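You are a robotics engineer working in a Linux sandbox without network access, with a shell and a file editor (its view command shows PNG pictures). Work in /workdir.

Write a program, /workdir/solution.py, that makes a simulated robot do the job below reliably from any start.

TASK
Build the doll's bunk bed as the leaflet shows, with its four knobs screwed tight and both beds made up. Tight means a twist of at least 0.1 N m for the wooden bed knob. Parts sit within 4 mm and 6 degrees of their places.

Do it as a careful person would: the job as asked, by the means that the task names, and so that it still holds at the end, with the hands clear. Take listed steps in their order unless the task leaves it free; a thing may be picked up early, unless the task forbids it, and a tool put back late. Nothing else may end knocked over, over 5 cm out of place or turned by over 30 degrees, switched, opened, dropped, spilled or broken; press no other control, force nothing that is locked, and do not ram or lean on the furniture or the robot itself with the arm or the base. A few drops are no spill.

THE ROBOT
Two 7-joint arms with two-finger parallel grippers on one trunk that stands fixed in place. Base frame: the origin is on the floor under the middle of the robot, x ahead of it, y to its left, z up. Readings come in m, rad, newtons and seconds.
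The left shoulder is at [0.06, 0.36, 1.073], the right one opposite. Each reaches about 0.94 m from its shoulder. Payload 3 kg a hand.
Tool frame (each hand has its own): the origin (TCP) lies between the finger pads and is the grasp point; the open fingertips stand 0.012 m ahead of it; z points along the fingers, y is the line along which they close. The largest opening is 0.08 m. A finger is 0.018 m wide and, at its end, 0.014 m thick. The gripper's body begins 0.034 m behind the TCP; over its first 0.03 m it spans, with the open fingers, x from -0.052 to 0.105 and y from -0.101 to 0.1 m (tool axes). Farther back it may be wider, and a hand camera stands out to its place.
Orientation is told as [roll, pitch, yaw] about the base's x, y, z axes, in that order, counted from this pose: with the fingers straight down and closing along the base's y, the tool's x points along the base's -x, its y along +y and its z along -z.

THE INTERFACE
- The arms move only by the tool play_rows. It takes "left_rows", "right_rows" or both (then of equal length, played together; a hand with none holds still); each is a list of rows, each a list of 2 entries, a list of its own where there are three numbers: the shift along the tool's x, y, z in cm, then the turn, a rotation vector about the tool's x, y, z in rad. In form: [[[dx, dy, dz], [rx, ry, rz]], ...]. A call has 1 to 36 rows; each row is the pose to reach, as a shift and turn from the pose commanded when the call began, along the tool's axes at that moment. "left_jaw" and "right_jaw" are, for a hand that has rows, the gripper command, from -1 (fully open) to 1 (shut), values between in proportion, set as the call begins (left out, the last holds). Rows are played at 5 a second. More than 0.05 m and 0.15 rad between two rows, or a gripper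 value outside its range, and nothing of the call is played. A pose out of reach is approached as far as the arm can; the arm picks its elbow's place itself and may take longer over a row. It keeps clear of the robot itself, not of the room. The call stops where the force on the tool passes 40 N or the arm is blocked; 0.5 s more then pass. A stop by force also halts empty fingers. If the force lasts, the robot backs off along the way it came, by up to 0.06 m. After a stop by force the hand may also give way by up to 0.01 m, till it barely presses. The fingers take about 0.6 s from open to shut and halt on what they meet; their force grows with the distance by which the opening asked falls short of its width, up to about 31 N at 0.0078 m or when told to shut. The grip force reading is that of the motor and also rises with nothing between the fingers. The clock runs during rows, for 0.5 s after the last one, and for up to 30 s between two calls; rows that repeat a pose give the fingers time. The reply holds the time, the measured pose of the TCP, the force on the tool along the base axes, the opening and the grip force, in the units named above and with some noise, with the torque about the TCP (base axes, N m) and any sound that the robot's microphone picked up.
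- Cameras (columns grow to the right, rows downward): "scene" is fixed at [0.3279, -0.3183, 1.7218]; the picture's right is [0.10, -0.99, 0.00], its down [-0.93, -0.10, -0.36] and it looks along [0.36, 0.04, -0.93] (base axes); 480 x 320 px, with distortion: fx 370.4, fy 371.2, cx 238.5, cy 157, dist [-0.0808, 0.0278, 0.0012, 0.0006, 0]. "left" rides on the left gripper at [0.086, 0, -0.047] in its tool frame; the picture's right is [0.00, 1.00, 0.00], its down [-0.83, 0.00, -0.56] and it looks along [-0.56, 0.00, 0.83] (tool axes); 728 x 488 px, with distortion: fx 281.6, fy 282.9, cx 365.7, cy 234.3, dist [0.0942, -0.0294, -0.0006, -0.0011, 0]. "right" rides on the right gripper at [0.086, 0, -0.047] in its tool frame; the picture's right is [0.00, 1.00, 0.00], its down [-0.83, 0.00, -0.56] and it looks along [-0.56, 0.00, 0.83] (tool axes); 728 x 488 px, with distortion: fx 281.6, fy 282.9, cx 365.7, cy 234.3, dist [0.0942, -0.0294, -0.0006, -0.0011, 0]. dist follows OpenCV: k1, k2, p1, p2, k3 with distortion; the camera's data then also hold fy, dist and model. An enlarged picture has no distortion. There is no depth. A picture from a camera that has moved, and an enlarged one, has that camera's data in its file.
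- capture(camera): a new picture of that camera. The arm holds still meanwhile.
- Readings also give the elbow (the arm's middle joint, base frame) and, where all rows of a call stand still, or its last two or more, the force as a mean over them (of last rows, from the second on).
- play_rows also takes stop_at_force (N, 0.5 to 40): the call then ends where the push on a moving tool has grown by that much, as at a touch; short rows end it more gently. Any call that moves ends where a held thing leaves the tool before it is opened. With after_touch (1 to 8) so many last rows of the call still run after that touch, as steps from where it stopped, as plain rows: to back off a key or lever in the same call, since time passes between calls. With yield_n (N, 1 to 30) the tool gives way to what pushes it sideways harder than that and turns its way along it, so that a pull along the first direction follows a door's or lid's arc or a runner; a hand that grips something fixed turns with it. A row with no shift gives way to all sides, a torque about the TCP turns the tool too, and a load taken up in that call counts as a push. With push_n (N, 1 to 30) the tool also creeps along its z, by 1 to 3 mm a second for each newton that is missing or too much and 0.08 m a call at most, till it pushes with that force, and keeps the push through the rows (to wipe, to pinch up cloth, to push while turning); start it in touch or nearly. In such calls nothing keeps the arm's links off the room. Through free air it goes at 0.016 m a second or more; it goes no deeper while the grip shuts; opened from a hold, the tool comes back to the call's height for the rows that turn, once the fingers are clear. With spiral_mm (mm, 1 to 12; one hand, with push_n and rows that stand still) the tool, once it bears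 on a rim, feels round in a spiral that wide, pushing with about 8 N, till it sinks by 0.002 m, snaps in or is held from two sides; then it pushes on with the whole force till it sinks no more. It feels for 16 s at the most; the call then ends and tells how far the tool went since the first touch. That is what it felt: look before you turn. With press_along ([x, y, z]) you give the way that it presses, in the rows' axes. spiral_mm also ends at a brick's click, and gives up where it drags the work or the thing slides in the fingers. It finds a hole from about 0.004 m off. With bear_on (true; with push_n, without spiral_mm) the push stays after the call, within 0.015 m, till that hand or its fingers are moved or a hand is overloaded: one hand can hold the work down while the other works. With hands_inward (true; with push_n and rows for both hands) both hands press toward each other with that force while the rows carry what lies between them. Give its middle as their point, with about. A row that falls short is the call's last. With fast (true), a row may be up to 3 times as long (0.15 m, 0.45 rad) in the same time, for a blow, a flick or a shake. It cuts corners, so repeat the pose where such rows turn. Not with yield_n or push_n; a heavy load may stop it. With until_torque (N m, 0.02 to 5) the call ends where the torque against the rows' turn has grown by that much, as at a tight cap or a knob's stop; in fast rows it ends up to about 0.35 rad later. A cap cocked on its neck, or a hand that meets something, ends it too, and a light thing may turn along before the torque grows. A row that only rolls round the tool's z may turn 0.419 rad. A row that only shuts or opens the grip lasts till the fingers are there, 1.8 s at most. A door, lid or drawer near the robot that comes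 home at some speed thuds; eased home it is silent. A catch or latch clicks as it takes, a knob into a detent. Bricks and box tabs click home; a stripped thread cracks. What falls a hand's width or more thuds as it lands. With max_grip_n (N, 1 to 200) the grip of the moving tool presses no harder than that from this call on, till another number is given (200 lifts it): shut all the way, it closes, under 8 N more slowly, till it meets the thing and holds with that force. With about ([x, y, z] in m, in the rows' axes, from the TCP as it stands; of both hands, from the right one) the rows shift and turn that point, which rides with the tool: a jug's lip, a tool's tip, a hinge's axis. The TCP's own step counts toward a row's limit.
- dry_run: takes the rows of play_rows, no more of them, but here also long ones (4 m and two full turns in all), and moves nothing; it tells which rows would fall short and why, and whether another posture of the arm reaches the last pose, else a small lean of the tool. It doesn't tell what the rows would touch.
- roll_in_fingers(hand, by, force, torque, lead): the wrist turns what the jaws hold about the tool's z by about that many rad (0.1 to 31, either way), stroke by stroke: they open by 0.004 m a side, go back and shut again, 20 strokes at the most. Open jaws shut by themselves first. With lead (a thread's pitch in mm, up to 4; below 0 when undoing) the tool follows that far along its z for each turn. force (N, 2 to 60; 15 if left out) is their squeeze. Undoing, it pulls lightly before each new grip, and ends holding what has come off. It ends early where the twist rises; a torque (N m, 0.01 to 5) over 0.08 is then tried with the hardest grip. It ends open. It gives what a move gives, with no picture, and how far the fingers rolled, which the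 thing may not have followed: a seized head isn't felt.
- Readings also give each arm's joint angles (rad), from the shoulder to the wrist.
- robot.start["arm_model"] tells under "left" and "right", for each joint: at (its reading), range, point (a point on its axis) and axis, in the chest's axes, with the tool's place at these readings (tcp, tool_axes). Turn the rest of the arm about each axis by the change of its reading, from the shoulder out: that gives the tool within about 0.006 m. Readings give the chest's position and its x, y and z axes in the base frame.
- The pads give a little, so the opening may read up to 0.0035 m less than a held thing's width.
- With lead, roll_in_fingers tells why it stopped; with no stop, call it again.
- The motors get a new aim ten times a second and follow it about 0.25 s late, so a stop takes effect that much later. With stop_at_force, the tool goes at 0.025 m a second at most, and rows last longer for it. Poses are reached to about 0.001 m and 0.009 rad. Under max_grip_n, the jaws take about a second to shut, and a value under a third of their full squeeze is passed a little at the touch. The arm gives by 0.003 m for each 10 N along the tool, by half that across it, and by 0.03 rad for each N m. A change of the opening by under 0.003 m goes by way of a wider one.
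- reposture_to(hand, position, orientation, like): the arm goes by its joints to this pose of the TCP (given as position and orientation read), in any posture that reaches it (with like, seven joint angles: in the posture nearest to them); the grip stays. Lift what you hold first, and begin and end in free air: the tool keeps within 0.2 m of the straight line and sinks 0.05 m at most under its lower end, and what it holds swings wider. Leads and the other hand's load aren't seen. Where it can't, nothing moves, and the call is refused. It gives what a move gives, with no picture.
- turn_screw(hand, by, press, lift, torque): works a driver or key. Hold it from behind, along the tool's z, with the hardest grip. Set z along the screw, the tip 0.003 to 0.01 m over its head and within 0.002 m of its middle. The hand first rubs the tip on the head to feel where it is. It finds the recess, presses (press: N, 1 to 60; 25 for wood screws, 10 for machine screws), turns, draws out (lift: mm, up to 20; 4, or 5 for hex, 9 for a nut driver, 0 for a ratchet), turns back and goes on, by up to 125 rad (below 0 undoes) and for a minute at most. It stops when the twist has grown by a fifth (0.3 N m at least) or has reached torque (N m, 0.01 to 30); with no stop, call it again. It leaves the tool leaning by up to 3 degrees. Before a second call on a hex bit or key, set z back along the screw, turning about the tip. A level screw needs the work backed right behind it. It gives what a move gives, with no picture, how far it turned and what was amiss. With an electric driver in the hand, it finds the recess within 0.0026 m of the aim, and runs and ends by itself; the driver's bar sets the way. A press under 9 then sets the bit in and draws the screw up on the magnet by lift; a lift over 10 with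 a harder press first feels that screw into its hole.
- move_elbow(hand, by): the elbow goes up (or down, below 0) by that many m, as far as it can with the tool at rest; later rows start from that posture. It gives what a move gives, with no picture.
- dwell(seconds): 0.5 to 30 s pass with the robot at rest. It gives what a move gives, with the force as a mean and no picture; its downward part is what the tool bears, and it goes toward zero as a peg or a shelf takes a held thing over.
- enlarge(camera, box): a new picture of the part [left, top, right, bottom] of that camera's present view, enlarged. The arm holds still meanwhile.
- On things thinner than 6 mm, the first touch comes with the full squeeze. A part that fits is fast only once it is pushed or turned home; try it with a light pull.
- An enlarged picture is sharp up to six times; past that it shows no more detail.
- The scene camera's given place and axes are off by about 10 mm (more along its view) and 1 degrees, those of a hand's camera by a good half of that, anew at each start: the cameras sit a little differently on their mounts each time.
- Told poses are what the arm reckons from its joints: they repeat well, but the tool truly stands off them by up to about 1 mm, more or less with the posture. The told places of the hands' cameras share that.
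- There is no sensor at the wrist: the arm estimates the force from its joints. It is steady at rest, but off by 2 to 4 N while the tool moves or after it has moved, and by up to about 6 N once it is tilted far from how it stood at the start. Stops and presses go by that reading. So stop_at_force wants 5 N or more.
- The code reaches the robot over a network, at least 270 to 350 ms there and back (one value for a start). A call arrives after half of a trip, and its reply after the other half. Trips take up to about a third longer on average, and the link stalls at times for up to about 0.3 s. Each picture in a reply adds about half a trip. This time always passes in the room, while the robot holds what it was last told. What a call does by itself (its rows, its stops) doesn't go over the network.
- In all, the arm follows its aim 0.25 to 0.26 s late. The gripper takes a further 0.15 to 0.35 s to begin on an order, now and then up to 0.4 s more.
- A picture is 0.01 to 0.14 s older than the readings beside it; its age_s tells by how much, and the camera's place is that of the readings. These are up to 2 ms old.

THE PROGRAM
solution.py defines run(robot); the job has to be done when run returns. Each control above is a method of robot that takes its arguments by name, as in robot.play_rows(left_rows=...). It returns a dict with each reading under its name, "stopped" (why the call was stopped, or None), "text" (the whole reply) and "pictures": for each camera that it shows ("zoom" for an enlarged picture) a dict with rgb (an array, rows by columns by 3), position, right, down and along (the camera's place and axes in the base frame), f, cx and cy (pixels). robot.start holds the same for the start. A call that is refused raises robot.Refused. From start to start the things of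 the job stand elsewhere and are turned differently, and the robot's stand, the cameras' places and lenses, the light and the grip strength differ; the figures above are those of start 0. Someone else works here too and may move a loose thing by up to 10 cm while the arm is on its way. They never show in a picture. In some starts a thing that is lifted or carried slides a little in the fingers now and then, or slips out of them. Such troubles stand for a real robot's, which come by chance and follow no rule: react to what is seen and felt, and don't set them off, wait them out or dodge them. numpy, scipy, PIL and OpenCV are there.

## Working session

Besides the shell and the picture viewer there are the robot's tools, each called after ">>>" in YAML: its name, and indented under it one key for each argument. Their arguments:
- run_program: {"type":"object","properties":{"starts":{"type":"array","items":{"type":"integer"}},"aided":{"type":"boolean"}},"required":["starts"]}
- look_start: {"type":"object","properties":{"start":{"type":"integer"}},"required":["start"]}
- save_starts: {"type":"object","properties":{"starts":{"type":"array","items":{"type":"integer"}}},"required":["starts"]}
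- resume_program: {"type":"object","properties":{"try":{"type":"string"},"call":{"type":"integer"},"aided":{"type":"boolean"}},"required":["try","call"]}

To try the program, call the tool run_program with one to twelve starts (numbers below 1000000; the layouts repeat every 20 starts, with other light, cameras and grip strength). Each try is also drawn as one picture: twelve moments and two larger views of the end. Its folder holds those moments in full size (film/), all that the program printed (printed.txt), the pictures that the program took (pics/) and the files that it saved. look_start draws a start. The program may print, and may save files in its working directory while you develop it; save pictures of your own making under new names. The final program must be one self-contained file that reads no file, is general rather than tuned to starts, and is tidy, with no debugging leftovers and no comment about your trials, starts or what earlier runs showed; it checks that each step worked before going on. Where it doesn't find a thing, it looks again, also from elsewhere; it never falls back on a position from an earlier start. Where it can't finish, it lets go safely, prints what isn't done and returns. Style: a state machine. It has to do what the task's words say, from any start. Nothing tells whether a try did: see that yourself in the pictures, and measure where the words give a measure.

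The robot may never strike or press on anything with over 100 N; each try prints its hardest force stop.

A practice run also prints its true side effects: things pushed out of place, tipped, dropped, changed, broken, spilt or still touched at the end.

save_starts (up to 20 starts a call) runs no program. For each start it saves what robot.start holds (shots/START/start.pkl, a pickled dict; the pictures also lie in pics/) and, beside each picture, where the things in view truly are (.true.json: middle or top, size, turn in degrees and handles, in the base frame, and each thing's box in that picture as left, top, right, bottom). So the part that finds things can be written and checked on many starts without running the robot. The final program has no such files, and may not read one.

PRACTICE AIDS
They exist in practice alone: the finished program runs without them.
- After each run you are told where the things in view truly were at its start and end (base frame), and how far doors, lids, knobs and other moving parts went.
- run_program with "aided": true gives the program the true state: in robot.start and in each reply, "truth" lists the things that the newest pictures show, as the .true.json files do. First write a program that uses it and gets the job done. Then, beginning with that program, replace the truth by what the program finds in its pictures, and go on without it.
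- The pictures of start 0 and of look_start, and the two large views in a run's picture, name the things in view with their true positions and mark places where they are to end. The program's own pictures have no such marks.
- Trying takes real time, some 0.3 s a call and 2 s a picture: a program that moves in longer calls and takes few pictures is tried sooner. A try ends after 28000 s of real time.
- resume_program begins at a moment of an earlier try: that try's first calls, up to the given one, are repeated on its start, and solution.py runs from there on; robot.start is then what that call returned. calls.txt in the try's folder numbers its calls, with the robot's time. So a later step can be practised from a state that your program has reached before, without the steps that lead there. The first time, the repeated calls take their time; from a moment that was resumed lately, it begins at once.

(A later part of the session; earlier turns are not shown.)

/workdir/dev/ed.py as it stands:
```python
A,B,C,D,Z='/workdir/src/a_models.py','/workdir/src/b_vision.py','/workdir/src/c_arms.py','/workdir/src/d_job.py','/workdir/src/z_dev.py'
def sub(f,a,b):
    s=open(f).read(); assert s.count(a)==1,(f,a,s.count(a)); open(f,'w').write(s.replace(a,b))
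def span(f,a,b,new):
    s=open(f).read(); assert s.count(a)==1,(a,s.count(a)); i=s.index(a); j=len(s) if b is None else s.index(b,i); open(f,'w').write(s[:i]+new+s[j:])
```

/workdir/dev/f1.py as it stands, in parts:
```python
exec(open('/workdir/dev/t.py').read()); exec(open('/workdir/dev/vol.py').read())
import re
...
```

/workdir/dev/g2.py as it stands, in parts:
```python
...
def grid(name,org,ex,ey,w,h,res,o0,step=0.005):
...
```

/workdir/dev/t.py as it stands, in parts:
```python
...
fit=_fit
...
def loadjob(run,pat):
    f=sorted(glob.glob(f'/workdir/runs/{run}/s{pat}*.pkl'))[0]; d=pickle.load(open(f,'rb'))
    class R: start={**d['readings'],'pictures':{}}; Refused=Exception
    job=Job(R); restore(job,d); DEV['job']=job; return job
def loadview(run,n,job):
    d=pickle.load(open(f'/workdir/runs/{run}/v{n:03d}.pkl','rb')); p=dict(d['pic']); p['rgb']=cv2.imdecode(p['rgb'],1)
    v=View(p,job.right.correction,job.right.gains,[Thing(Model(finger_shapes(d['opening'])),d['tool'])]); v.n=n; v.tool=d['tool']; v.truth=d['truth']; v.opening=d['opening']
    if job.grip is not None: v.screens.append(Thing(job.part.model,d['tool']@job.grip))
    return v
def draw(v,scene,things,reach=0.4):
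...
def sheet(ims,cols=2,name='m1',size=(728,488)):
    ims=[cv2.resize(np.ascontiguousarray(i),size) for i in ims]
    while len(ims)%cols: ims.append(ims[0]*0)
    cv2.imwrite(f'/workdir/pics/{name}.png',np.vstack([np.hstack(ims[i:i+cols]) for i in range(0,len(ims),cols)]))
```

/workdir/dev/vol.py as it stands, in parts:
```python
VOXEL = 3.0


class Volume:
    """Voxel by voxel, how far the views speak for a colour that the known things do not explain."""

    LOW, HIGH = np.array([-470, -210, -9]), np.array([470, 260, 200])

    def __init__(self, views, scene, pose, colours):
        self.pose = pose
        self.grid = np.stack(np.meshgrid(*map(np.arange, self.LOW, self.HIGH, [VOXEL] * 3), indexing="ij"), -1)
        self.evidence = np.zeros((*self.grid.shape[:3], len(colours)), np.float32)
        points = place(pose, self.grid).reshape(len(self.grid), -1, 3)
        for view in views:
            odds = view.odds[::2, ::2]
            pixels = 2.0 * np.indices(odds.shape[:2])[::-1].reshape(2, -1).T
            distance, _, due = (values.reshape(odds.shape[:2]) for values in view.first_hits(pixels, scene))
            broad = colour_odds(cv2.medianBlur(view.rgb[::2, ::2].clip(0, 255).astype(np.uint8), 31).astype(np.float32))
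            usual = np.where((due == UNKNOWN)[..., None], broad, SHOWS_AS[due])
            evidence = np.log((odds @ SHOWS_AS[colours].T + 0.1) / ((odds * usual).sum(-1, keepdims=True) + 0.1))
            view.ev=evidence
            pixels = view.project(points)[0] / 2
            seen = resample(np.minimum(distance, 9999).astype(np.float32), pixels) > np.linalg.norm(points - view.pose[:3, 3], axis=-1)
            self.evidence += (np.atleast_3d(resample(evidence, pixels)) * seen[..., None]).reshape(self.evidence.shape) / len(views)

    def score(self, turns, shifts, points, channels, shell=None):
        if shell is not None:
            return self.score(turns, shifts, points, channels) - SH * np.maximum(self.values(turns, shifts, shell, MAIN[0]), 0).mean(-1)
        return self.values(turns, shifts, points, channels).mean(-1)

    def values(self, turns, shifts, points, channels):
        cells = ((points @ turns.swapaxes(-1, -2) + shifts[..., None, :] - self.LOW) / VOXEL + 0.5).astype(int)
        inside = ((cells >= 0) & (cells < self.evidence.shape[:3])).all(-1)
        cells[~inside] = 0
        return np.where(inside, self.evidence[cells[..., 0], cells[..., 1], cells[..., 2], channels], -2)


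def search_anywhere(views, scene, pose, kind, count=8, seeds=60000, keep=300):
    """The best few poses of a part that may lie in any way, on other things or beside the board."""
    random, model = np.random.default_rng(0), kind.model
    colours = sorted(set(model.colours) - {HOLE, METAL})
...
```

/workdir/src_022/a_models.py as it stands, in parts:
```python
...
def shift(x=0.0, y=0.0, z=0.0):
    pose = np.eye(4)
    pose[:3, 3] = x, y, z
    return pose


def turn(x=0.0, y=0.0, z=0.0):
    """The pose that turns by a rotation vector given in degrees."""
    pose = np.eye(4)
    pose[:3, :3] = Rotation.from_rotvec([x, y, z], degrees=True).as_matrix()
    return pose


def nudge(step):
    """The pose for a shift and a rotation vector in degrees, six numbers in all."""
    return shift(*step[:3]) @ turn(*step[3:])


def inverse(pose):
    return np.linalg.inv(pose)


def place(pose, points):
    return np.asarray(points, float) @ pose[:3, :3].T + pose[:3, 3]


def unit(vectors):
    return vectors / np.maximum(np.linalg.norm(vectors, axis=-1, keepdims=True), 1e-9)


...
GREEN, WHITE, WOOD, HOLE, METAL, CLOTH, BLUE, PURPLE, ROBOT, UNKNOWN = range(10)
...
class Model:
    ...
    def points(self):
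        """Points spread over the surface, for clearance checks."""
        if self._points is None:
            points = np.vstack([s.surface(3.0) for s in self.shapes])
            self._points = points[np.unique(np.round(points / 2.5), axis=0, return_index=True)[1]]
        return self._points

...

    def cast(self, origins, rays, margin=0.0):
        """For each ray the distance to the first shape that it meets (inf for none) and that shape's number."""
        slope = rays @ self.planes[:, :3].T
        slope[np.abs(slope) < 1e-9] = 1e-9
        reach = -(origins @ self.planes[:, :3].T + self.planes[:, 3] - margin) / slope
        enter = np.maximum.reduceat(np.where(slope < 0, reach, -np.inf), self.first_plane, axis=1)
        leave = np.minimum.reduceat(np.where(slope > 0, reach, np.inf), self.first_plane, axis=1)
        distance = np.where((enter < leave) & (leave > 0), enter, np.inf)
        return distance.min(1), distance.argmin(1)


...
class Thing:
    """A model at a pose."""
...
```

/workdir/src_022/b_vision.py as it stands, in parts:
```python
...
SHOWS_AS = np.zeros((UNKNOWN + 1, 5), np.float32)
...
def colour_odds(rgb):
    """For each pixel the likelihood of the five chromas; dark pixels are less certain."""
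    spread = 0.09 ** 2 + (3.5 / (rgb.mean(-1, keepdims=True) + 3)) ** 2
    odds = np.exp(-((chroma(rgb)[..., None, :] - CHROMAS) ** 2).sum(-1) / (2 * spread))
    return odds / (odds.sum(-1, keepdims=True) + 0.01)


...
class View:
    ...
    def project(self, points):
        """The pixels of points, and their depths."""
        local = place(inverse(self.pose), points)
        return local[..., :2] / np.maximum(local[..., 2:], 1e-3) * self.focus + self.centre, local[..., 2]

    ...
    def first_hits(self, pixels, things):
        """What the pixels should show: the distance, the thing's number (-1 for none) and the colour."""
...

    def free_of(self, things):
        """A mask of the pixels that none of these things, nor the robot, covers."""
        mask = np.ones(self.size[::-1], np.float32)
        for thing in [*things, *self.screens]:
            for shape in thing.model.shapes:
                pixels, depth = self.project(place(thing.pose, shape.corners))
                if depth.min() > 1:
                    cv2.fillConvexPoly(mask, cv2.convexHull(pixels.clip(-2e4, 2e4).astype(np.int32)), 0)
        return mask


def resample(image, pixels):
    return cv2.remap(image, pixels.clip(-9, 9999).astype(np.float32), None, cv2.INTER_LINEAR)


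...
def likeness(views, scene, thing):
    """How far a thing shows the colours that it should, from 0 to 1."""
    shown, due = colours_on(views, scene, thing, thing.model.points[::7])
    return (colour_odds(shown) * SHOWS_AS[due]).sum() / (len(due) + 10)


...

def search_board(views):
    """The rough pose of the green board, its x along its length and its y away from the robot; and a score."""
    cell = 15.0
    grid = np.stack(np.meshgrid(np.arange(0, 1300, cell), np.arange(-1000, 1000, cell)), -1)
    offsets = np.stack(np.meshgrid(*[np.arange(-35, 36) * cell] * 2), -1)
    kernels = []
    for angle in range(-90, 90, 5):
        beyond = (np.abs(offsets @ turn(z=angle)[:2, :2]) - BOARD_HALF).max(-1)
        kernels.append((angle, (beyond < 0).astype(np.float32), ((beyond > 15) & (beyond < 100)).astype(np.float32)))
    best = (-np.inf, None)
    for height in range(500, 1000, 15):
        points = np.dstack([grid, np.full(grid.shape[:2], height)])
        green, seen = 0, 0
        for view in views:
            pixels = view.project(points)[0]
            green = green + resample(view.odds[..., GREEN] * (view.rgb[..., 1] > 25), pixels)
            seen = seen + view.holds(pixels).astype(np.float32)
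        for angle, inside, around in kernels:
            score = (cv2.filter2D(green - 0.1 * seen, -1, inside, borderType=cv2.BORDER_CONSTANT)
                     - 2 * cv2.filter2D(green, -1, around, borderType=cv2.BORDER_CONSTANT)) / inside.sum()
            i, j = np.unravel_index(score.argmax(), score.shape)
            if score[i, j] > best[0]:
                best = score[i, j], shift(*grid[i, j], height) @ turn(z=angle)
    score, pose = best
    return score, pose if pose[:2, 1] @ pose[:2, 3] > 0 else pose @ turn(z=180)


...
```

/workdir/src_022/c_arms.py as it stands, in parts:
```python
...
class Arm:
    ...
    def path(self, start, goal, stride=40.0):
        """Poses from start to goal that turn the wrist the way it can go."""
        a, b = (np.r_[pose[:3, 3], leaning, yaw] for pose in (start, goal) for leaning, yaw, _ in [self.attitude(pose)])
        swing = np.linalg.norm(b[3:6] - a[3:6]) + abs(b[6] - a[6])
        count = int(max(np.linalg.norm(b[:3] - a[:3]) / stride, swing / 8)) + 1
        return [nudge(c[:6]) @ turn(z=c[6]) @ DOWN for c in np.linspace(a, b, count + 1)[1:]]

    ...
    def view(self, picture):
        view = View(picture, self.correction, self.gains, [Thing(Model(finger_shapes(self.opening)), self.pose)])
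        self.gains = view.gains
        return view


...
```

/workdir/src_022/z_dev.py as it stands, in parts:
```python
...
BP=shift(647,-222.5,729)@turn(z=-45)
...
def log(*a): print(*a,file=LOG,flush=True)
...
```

View /workdir/pics/m1.png

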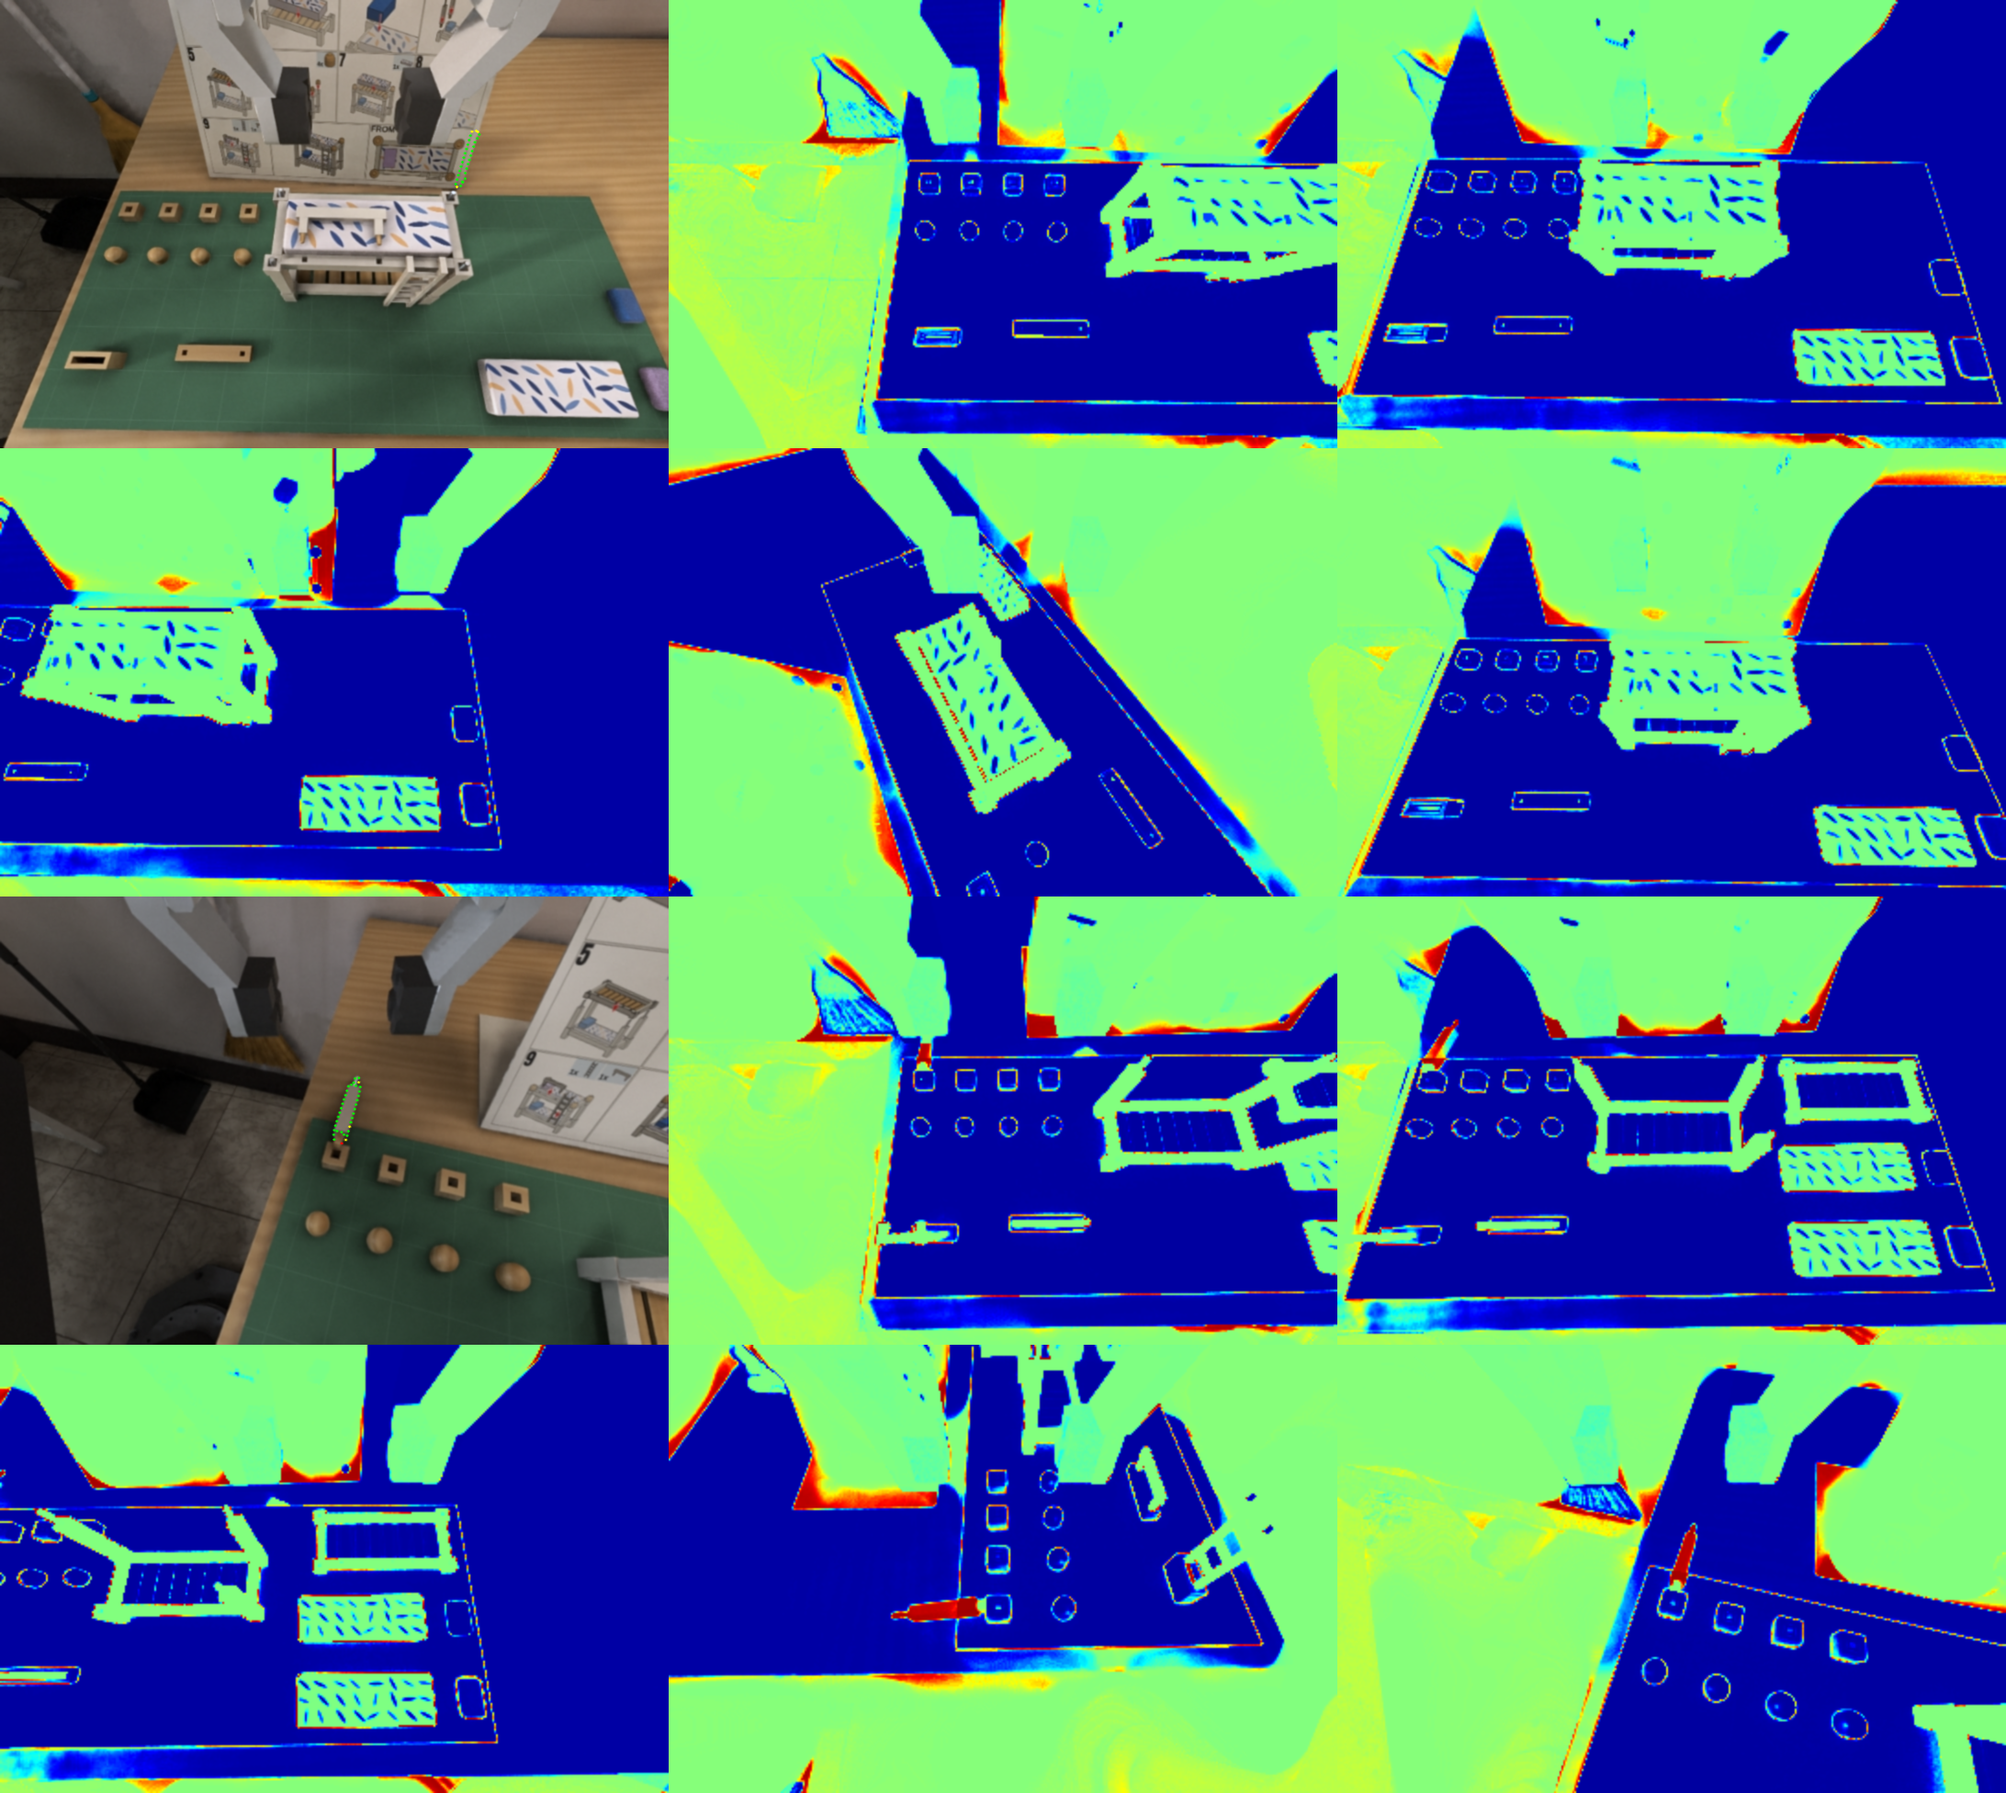

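```bash
cd /workdir && python - <<'E'
import re
s=open('dev/vol.py').read()
s=re.sub(r"broad = .*","broad = cv2.dilate(colour_odds(cv2.medianBlur(view.rgb[::2, ::2].clip(0, 255).astype(np.uint8), 25).astype(np.float32)), np.ones((21, 21)))",s)
s=s.replace("            evidence = np.log","            usual[due == CLOTH] *= CL\n            evidence = np.log")
s+="CL=float(os.environ.get('CL',0.6))\n"
open('dev/vol.py','w').write(s)
E
python dev/f1.py 15:143 9:129 10:96 | awk '/^022/{print;n=0} /sc /{if(++n<=8)print}'; CL=0.4 python dev/f1.py 15:143 | awk '/^022/{print;n=0} /sc /{if(++n<=8)print}'
```

```text
022_start10 96 upper frame mid
    sc 0.51 sup 0.27 like 0.60 q -0.25 pre 30.8 err 24.9 tilt 69 116 [72. 25. 48.]
    sc 0.48 sup 0.43 like 0.71 q -0.09 pre 22.9 err 11.7 tilt 64 116 [70. 20. 61.]
    sc 0.47 sup 0.39 like 0.70 q -0.13 pre 26.0 err 12.8 tilt 64 116 [72. 23. 60.]
    sc 0.45 sup 0.37 like 0.70 q -0.16 pre 32.2 err 16.5 tilt 64 116 [70. 24. 57.]
    sc 0.42 sup 0.32 like 0.67 q -0.22 pre 37.0 err 20.4 tilt 64 116 [72. 26. 53.]
    sc 0.39 sup 0.65 like 0.79 q 0.22 pre 1.3 err 1.1 tilt 64 116 [76. 18. 70.]
    sc 0.39 sup 0.20 like 0.49 q -0.26 pre 39.9 err 43.9 tilt 70 116 [67. 31. 30.]
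    sc 0.38 sup 0.66 like 0.79 q 0.22 pre 17.9 err 1.1 tilt 64 116 [76. 18. 70.]
022_start15 143 guard rail end
    sc 0.26 sup 0.92 like 0.87 q 0.65 pre 2.8 err 2.0 tilt 82 90 [-24.  26. 147.]
    sc 0.26 sup 0.95 like 0.90 q 0.73 pre 20.0 err 23.8 tilt 44 90 [-23.  48. 137.]
    sc 0.26 sup 0.91 like 0.92 q 0.69 pre 15.4 err 17.4 tilt 11 90 [-23.  40. 136.]
    sc 0.25 sup 0.89 like 0.91 q 0.64 pre 2.3 err 2.6 tilt 76 90 [-24.  25. 142.]
    sc 0.25 sup 0.90 like 0.81 q 0.58 pre 11.7 err 9.6 tilt 28 90 [-25.  32. 139.]
    sc 0.25 sup 0.87 like 0.88 q 0.59 pre 12.7 err 11.5 tilt 21 90 [-20.  36. 144.]
    sc 0.23 sup 0.85 like 0.93 q 0.58 pre 5.9 err 6.5 tilt 49 90 [-24.  27. 139.]
    sc 0.23 sup 0.90 like 0.93 q 0.67 pre 13.8 err 15.9 tilt 15 90 [-22.  39. 138.]
022_start9 129 post lift
    sc 0.85 sup 0.92 like 0.80 q 0.61 pre 0.5 err 0.7 tilt 105 105 [-340.  178.    9.]
    sc 0.81 sup 0.92 like 0.83 q 0.63 pre 5.2 err 0.6 tilt 104 105 [-340.  178.    8.]
    sc 0.81 sup 0.79 like 0.84 q 0.44 pre 3.2 err 2.3 tilt 105 105 [-340.  178.   10.]
    sc 0.73 sup 0.77 like 0.69 q 0.33 pre 12.0 err 9.1 tilt 75 105 [-340.  168.   11.]
    sc 0.73 sup 0.75 like 0.65 q 0.29 pre 13.9 err 10.3 tilt 79 105 [-340.  167.   11.]
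    sc 0.67 sup 0.70 like 0.66 q 0.24 pre 14.8 err 11.1 tilt 77 105 [-340.  167.   13.]
    sc 0.66 sup 0.86 like 0.82 q 0.54 pre 4.6 err 1.9 tilt 106 105 [-340.  178.   10.]
    sc 0.63 sup 0.92 like 0.83 q 0.63 pre 9.5 err 0.6 tilt 104 105 [-340.  177.    9.]
022_start15 143 guard rail end
    sc 0.48 sup 0.91 like 0.86 q 0.65 pre 1.1 err 1.8 tilt 81 90 [-24.  26. 147.]
    sc 0.42 sup 0.92 like 0.93 q 0.71 pre 12.8 err 17.8 tilt 10 90 [-22.  40. 135.]
    sc 0.41 sup 0.93 like 0.92 q 0.72 pre 16.9 err 18.5 tilt 14 90 [-23.  41. 135.]
    sc 0.41 sup 0.88 like 0.88 q 0.61 pre 7.4 err 8.0 tilt 70 90 [-17.  26. 141.]
    sc 0.40 sup 0.79 like 0.72 q 0.38 pre 40.1 err 38.3 tilt 22 90 [ 13.  33. 138.]
    sc 0.40 sup 0.85 like 0.88 q 0.56 pre 12.7 err 11.3 tilt 22 90 [-20.  36. 145.]
    sc 0.40 sup 0.91 like 0.79 q 0.58 pre 14.3 err 10.1 tilt 26 90 [-22.  33. 138.]
    sc 0.39 sup 0.83 like 0.88 q 0.52 pre 13.7 err 10.6 tilt 22 90 [-25.  36. 145.]
```

```bash
cd /workdir && python - <<'E'
exec(open('/workdir/dev/ed.py').read())
sub(A,'''    def cast(self, origins, rays, margin=0.0):''','''    def distance(self, points):
        """Roughly how far points are outside each shape."""
        return np.maximum.reduceat(points @ self.planes[:, :3].T + self.planes[:, 3], self.first_plane, axis=1)

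    def cast(self, origins, rays, margin=0.0):''')
sub(A,'''def nudge(step):
    """The pose for a shift and a rotation vector in degrees, six numbers in all."""
    return shift(*step[:3]) @ turn(*step[3:])
''','''def nudge(step):
    """The pose for a shift and a rotation vector in degrees, six numbers in all; or the poses for many."""
    step = np.asarray(step, float)
    pose = np.tile(np.eye(4), (*step.shape[:-1], 1, 1))
    turns = Rotation.from_rotvec(step[..., 3:].reshape(-1, 3), degrees=True).as_matrix()
    pose[..., :3, :3], pose[..., :3, 3] = turns.reshape(*step.shape[:-1], 3, 3), step[..., :3]
    return pose
''')
sub(A,'''    return np.asarray(points, float) @ pose[:3, :3].T + pose[:3, 3]''','''    return np.asarray(points, float) @ pose[:3, :3].T + pose[:3, 3]''')
sub(B,'''def search_board(views):''','''VOXEL = 3.0


class Traces:
    """Voxel by voxel, how far the views speak for the colours of a part that the known things do not explain."""

    LOW, HIGH = np.array([-470, -210, -12]), np.array([470, 260, 200])

    def __init__(self, views, scene, pose, model):
        self.pose, self.model, self.random = pose, model, np.random.default_rng(0)
        colours = model.colours[model.distance(model.points).argmin(1)]
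        some = self.random.permutation(np.flatnonzero(~np.isin(colours, (HOLE, METAL))))[:120]
        self.points = model.points[some] - model.middle
        colours, self.channels = np.unique(colours[some], return_inverse=True)
        self.main = np.bincount(self.channels).argmax()
        halo = self.random.choice(model.points, 600) + 7 * unit(self.random.normal(size=(600, 3)))
        self.halo = halo[model.distance(halo).min(1) > 3.5][:80] - model.middle
        self.grid = np.stack(np.meshgrid(*map(np.arange, self.LOW, self.HIGH, [VOXEL] * 3), indexing="ij"), -1)
        voxels = place(pose, self.grid).reshape(len(self.grid), -1, 3)
        evidence, hidden = 0, True
        for view in views:
            surprise, distance = view.surprise(scene, colours)
            pixels = view.project(voxels)[0] / 2
            seen = resample(distance, pixels) > np.linalg.norm(voxels - view.pose[:3, 3], axis=-1) - VOXEL / 2
            evidence = evidence + np.atleast_3d(resample(surprise, pixels)) * seen[..., None] / len(views)
            hidden = hidden & ~seen
        self.evidence = (evidence - hidden[..., None]).reshape(*self.grid.shape[:3], -1)

    def values(self, poses, points, channels):
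        cells = (points @ poses[..., :3, :3].swapaxes(-1, -2) + poses[..., None, :3, 3] - self.LOW) / VOXEL + 0.5
        cells = cells.astype(int).clip(0, np.array(self.grid.shape[:3]) - 1)
        return self.evidence[cells[..., 0], cells[..., 1], cells[..., 2], channels]

    def scores(self, poses, every=1):
        """How well the part would fill the traces, with its middle at these poses on the grid."""
        on = self.values(poses, self.points[::every], self.channels[::every])
        return on.mean(-1) - 0.7 * np.maximum(self.values(poses, self.halo[::every], self.main), 0).mean(-1)

    def score(self, pose):
        return self.scores(inverse(self.pose) @ pose @ shift(*self.model.middle))

    def search(self, rests, count=10, tries=80000, climbers=300):
        """The best few poses: the part is tossed on the traces at random, and the best throws are improved."""
        random, weights = self.random, np.maximum(self.evidence[..., self.main], 1e-3).ravel().astype(float) ** 2
        spots = self.grid.reshape(-1, 3)[random.choice(len(weights), tries, p=weights / weights.sum())]
        poses = (nudge(np.column_stack([spots, np.outer(random.uniform(0, 360, tries), Z)]))
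                 @ nudge(random.normal(0, (0, 0, 0, 20, 20, 0), (tries, 6))) @ random.choice(rests, tries))
        on_spot = random.choice(self.points[self.channels == self.main], tries)
        poses[:, :3, 3] = spots - np.einsum("nij,nj->ni", poses[:, :3, :3], on_spot)
        poses = poses[self.scores(poses, 3).argsort()[-climbers:]]
        arms = np.sqrt((self.points ** 2).sum(1, keepdims=True) - self.points ** 2).max(0)
        for spread in np.geomspace(10, 1, 24):
            steps = random.normal(0, spread, (climbers, 16, 6)) * random.integers(0, 2, (climbers, 16, 6))
            steps[:, 0] = 0
            poses = poses[:, None] @ nudge(steps * (1, 1, 1, *np.degrees(1 / arms)))
            poses = poses[np.arange(climbers), self.scores(poses).argmax(1)]
        found, corners = [], self.model.corners
        for pose in self.pose @ poses[np.argsort(-self.scores(poses))] @ shift(*-self.model.middle):
            if len(found) < count and all(np.abs(place(pose @ twin, corners) - place(other, corners)).max() > 8
                                          for other in found for twin in self.model.twins):
                found.append(pose)
        return found


def search_board(views):''')
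sub(B,'''    def free_of(self, things):''','''    def surprise(self, things, colours):
        """At half size: how much better each of these colours explains a pixel than the things, or failing those its
        wider surroundings, do; and the distance to the things."""
        odds = self.odds[::2, ::2]
        pixels = 2.0 * np.indices(odds.shape[:2])[::-1].reshape(2, -1).T
        distance, _, due = (values.reshape(odds.shape[:2]) for values in self.first_hits(pixels, things))
        around = cv2.medianBlur(self.rgb[::2, ::2].clip(0, 255).astype(np.uint8), 25).astype(np.float32)
        around = cv2.dilate(colour_odds(around), np.ones((21, 21)))
        usual = (odds * np.where((due == UNKNOWN)[..., None], around, SHOWS_AS[due])).sum(-1)
        usual[due == CLOTH] /= 2
        return (np.log((odds @ SHOWS_AS[colours].T + 0.1) / (usual[..., None] + 0.1)),
                np.minimum(distance, 9999).astype(np.float32))

    def free_of(self, things):''')
E
cat > dev/f1.py <<'E'
exec(open('/workdir/dev/t.py').read())
import re
def cases(pat='022'):
    for r in sorted(glob.glob(f'/workdir/runs/{pat}_start*')):
        run=os.path.basename(r); L=open(r+'/log.txt').read()
        for m in re.finditer(r'DROP (.*?) (mid|end|lift|high|tilt|flip).*?== survey after call (\d+)',L,re.S):
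            n=int(m.group(3)); ns=sorted(int(os.path.basename(f)[1:4]) for f in glob.glob(r+'/v*.pkl')); ns=[x for x in ns if x>n][:6]
            if len(ns)==6: yield run,n,ns,m.group(1),m.group(2)
def truth_of(V,kind):
    out={}
    for v in V:
        T=v.truth; T=T['things'] if isinstance(T,dict) else T
        for x in T:
            if 'centre' in x and kind.name.split()[-1] in x['name'] and abs(1000*max(x['size'])-np.ptp(kind.model.corners,axis=0).max())<4: out[tuple(np.round(x['centre'],2))]=x
    return list(out.values())
if __name__=='__main__':
  sel=sys.argv[1:]
  ims=[]
  for run,n,ns,name,mode in cases():
    if sel and f'{run[9:]}:{n}' not in sel: continue
    job=loadjob(run,f'{n:03d}_survey'); V=[loadview(run,k,job) for k in ns]; kind=job.part.kind
    t0=time.time(); tr=Traces(V,job.scene,job.board.pose,kind.model); P=tr.search([np.eye(4),*kind.rests])
    print(run,n,name,mode,round(time.time()-t0,1))
    T=truth_of(V,kind); best=None
    for p in P:
        t=Thing(kind.model,p); s=fit(V,job.scene,[t],(10,10,6,8,8,8),5); lk=likeness(V,job.scene,t); c=place(t.pose,kind.model.middle)
        x=min(T,key=lambda x:np.linalg.norm(1000*np.array(x['centre'])-c)); q=1.8*(s-.5)*lk
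        print('    sc %.2f %.2f sup %.2f like %.2f q %.2f'%(tr.score(p),tr.score(t.pose),s,lk,q),'pre',round(np.linalg.norm(1000*np.array(x['centre'])-place(p,kind.model.middle)),1),'err',round(np.linalg.norm(1000*np.array(x['centre'])-c),1),'tilt',round(np.degrees(np.arccos(t.pose[2,2]))),x['tilt'],place(inverse(BP),c).round())
        if best is None or q>best[0]: best=q,t
    ims.append(draw(V[4],job.scene,[best[1]]))
  sheet(ims,3)
E
python dev/f1.py 6:183 9:129 8:43 15:143 19:166 
```

```text
022_start15 143 guard rail end 5.7
    sc 0.40 0.33 sup 0.91 like 0.88 q 0.64 pre 2.8 err 1.6 tilt 80 90 [-24.  26. 146.]
    sc 0.24 0.15 sup 0.73 like 0.82 q 0.34 pre 24.3 err 27.0 tilt 110 90 [-22.  51. 153.]
    sc 0.22 0.12 sup 0.73 like 0.76 q 0.31 pre 24.4 err 25.4 tilt 134 90 [-20.  47. 157.]
    sc 0.21 0.15 sup 0.77 like 0.82 q 0.40 pre 10.3 err 8.5 tilt 83 90 [-15.  26. 147.]
    sc 0.21 -0.02 sup 0.73 like 0.87 q 0.36 pre 26.2 err 27.6 tilt 92 90 [-15.  51. 148.]
    sc 0.19 0.11 sup 0.66 like 0.75 q 0.21 pre 10.7 err 11.4 tilt 88 90 [-16.  18. 150.]
    sc 0.18 0.00 sup 0.82 like 0.83 q 0.47 pre 13.2 err 15.6 tilt 35 90 [-17.  35. 155.]
    sc 0.18 0.13 sup 0.75 like 0.76 q 0.34 pre 23.4 err 26.3 tilt 118 90 [-21.  49. 155.]
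    sc 0.17 0.08 sup 0.72 like 0.69 q 0.28 pre 24.8 err 26.4 tilt 129 90 [-24.  49. 157.]
    sc 0.17 0.17 sup 0.65 like 0.79 q 0.21 pre 21.3 err 21.6 tilt 93 90 [-10.  42. 147.]
022_start19 166 purple pillow mid 5.5
    sc 1.46 1.26 sup 0.87 like 0.85 q 0.56 pre 1.0 err 1.4 tilt 47 24 [ 33.  -2. 144.]
    sc 1.44 1.35 sup 0.70 like 0.83 q 0.30 pre 2.7 err 1.4 tilt 115 24 [ 33.  -2. 144.]
    sc 1.40 1.32 sup 0.67 like 0.83 q 0.25 pre 3.4 err 1.1 tilt 117 24 [ 33.  -2. 143.]
    sc 1.37 1.33 sup 0.73 like 0.85 q 0.35 pre 2.2 err 1.2 tilt 61 24 [ 33.  -2. 144.]
    sc 1.35 1.18 sup 0.50 like 0.83 q -0.00 pre 3.7 err 4.9 tilt 103 24 [ 37.  -1. 146.]
    sc 1.34 1.20 sup 0.49 like 0.86 q -0.02 pre 2.5 err 1.2 tilt 74 24 [ 32.  -1. 144.]
    sc 1.33 1.21 sup 0.60 like 0.85 q 0.15 pre 1.5 err 1.7 tilt 93 24 [ 34.  -2. 144.]
    sc 1.33 1.13 sup 0.57 like 0.83 q 0.11 pre 2.6 err 1.4 tilt 82 24 [ 33.  -3. 145.]
    sc 1.33 1.16 sup 0.49 like 0.82 q -0.01 pre 1.3 err 3.2 tilt 88 24 [ 35.  -2. 145.]
    sc 1.32 1.17 sup 0.87 like 0.81 q 0.54 pre 1.3 err 1.6 tilt 133 24 [ 33.  -2. 144.]
022_start6 183 post mid 5.9
    sc 1.72 1.60 sup 0.86 like 0.92 q 0.60 pre 2.0 err 2.6 tilt 114 113 [-121.   24.   23.]
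    sc 1.66 1.61 sup 0.86 like 0.93 q 0.61 pre 3.9 err 2.8 tilt 115 113 [-121.   24.   23.]
    sc 1.51 1.33 sup 0.66 like 0.77 q 0.22 pre 3.3 err 6.1 tilt 66 113 [-116.   29.   26.]
    sc 1.50 1.26 sup 0.64 like 0.79 q 0.20 pre 2.5 err 7.5 tilt 63 113 [-115.   29.   29.]
    sc 1.46 1.31 sup 0.72 like 0.78 q 0.31 pre 3.6 err 7.4 tilt 65 113 [-115.   29.   29.]
    sc 1.45 1.51 sup 0.86 like 0.93 q 0.61 pre 9.2 err 3.1 tilt 113 113 [-121.   24.   23.]
    sc 1.45 1.35 sup 0.54 like 0.78 q 0.06 pre 3.1 err 8.0 tilt 60 113 [-115.   30.   29.]
    sc 1.43 1.33 sup 0.67 like 0.77 q 0.24 pre 3.0 err 6.1 tilt 67 113 [-116.   29.   26.]
    sc 1.37 1.34 sup 0.49 like 0.80 q -0.02 pre 6.5 err 8.8 tilt 51 113 [-116.   26.   33.]
    sc 1.36 1.23 sup 0.65 like 0.79 q 0.21 pre 6.8 err 7.4 tilt 65 113 [-115.   28.   30.]
022_start8 43 mattress end 5.8
    sc 1.07 0.86 sup 0.84 like 0.92 q 0.56 pre 9.9 err 3.7 tilt 14 9 [-9. 36. 40.]
    sc 1.05 0.70 sup 0.94 like 0.93 q 0.74 pre 4.8 err 1.7 tilt 11 9 [-9. 34. 44.]
    sc 1.02 0.72 sup 0.76 like 0.87 q 0.41 pre 11.7 err 9.3 tilt 3 9 [-2. 34. 36.]
    sc 1.00 0.46 sup 0.85 like 0.83 q 0.52 pre 14.9 err 17.0 tilt 4 9 [ 1. 29. 30.]
    sc 0.99 0.72 sup 0.93 like 0.92 q 0.71 pre 10.2 err 1.6 tilt 9 9 [-9. 34. 44.]
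    sc 0.99 0.57 sup 0.79 like 0.89 q 0.47 pre 9.3 err 2.5 tilt 4 9 [-9. 34. 41.]
    sc 0.98 0.71 sup 0.94 like 0.93 q 0.73 pre 5.4 err 1.7 tilt 10 9 [-9. 34. 44.]
    sc 0.96 0.78 sup 0.84 like 0.90 q 0.54 pre 3.9 err 3.3 tilt 30 9 [-9. 34. 46.]
    sc 0.96 0.85 sup 0.81 like 0.86 q 0.49 pre 9.6 err 8.3 tilt 13 9 [-9. 29. 38.]
    sc 0.95 0.70 sup 0.94 like 0.92 q 0.73 pre 0.9 err 1.7 tilt 11 9 [-9. 34. 44.]
022_start9 129 post lift 6.0
    sc 0.84 0.76 sup 0.92 like 0.81 q 0.62 pre 3.8 err 0.7 tilt 105 105 [-340.  177.    9.]
    sc 0.83 0.66 sup 0.93 like 0.82 q 0.64 pre 3.8 err 0.6 tilt 105 105 [-340.  178.    8.]
    sc 0.75 0.67 sup 0.76 like 0.69 q 0.32 pre 6.9 err 9.0 tilt 75 105 [-340.  169.   11.]
    sc 0.73 0.64 sup 0.86 like 0.80 q 0.52 pre 1.4 err 1.5 tilt 105 105 [-340.  178.    9.]
    sc 0.69 0.59 sup 0.88 like 0.82 q 0.56 pre 8.0 err 2.1 tilt 105 105 [-340.  178.   10.]
    sc 0.65 0.65 sup 0.74 like 0.68 q 0.30 pre 8.8 err 9.8 tilt 77 105 [-340.  168.   11.]
    sc 0.63 0.60 sup 0.73 like 0.67 q 0.28 pre 7.3 err 10.0 tilt 78 105 [-340.  168.   11.]
    sc 0.62 0.62 sup 0.69 like 0.68 q 0.23 pre 4.9 err 7.8 tilt 75 105 [-340.  170.   11.]
    sc 0.61 0.58 sup 0.68 like 0.67 q 0.22 pre 11.9 err 10.9 tilt 75 105 [-340.  167.   13.]
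    sc 0.58 0.55 sup 0.87 like 0.82 q 0.54 pre 8.5 err 2.2 tilt 106 105 [-340.  178.   10.]
```

```bash
cd /workdir && python - <<'E'
import glob,re,collections,numpy as np
D=collections.defaultdict(list)
for f in glob.glob('runs/0[12][09]_*/log.txt')+glob.glob('runs/022_*/log.txt'):
    L=open(f).read().split('== choose')[0]
    for m in re.finditer(r'match ([a-z ]+) ([0-9.]+) ([0-9.]+)',L):
        D[m.group(1)].append((float(m.group(2)),float(m.group(3))))
for k,v in D.items():
    v=np.array(v); print(k,len(v),np.percentile(v[:,0],[0,5,25,50,100]).round(2),np.percentile(v[:,1],[0,5,25,50,100]).round(2))
E
grep -h "match" runs/020_start44/log.txt | head -40 | cut -c1-120
```

```text
lower frame 245 [0.23 0.52 0.58 0.62 0.72] [0.55 0.87 0.92 0.95 0.99]
upper frame 35 [0.6  0.61 0.64 0.65 0.7 ] [0.86 0.87 0.9  0.92 0.96]
mattress 76 [0.22 0.26 0.75 0.79 0.86] [0.34 0.42 0.95 0.99 0.99]
blue pillow 35 [0.7  0.72 0.74 0.76 0.82] [0.84 0.85 0.88 0.9  0.96]
purple pillow 39 [0.3  0.42 0.7  0.72 0.79] [0.45 0.59 0.86 0.88 0.94]
composite 210 [0.46 0.51 0.62 0.64 0.77] [0.75 0.79 0.89 0.92 0.97]
knob 140 [0.74 0.78 0.79 0.81 0.89] [0.85 0.88 0.9  0.91 0.95]
      match lower frame 0.69 0.95 [ 0.6 33.2 -0.2  0.   0.  -0.3]
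      match lower frame 0.57 0.96 [ 2.2 32.8 -2.9 -0.2 -0.2 -0.3]
      match lower frame 0.59 0.93 [ 0.7 32.9 -1.1 -0.9  0.3 -0.2]
      match lower frame 0.53 0.97 [-0.8 34.4 -2.  -0.4  0.6  0. ]
      match lower frame 0.63 0.98 [-3.7 32.4 -0.3 -0.8  0.3 -0. ]
      match lower frame 0.66 0.96 [ 0.4 33.2 -1.  -1.1  0.1 -0.2]
      match lower frame 0.67 0.98 [ 3.  28.8  0.3 -0.1  0.1 -0.2]
      match upper frame 0.64 0.94 [259.9  95.3  -1.3   0.    0.    0. ]
      match mattress 0.86 0.99 [ 224.6 -110.6   -1.3    0.     0.     0.1]
      match mattress 0.69 0.89 [224.7 -15.3  -1.3   0.    0.    0. ]
      match blue pillow 0.79 0.93 [351.6 -15.2  -1.3   0.    0.  178.9]
      match purple pillow 0.74 0.89 [ 351.1 -110.4   -1.3    0.     0.   179.1]
      match composite 0.76 0.97 [-175.8  -81.    -1.3    0.     0.     0.1]
      match composite 0.67 0.92 [-281.6  114.4   -1.3    0.     0.    -0.9]
      match composite 0.67 0.92 [-221.1  114.3   -1.3    0.     0.    -1.9]
      match composite 0.66 0.95 [-341.6  114.2   -1.3    0.     0.    -0.3]
      match composite 0.64 0.91 [-161.   114.2   -1.3    0.     0.    -1.7]
      match composite 0.65 0.95 [-311.3  -86.2   -1.3    0.     0.    -0.2]
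      match knob 0.87 0.93 [-161.3   44.    -1.3    0.     0.    14.1]
      match knob 0.82 0.94 [-341.4   44.3   -1.3    0.     0.    -0.7]
      match knob 0.81 0.92 [-221.4   44.2   -1.3    0.     0.    -0.5]
      match knob 0.81 0.92 [-281.7   44.3   -1.3    0.     0.    -0.7]
```

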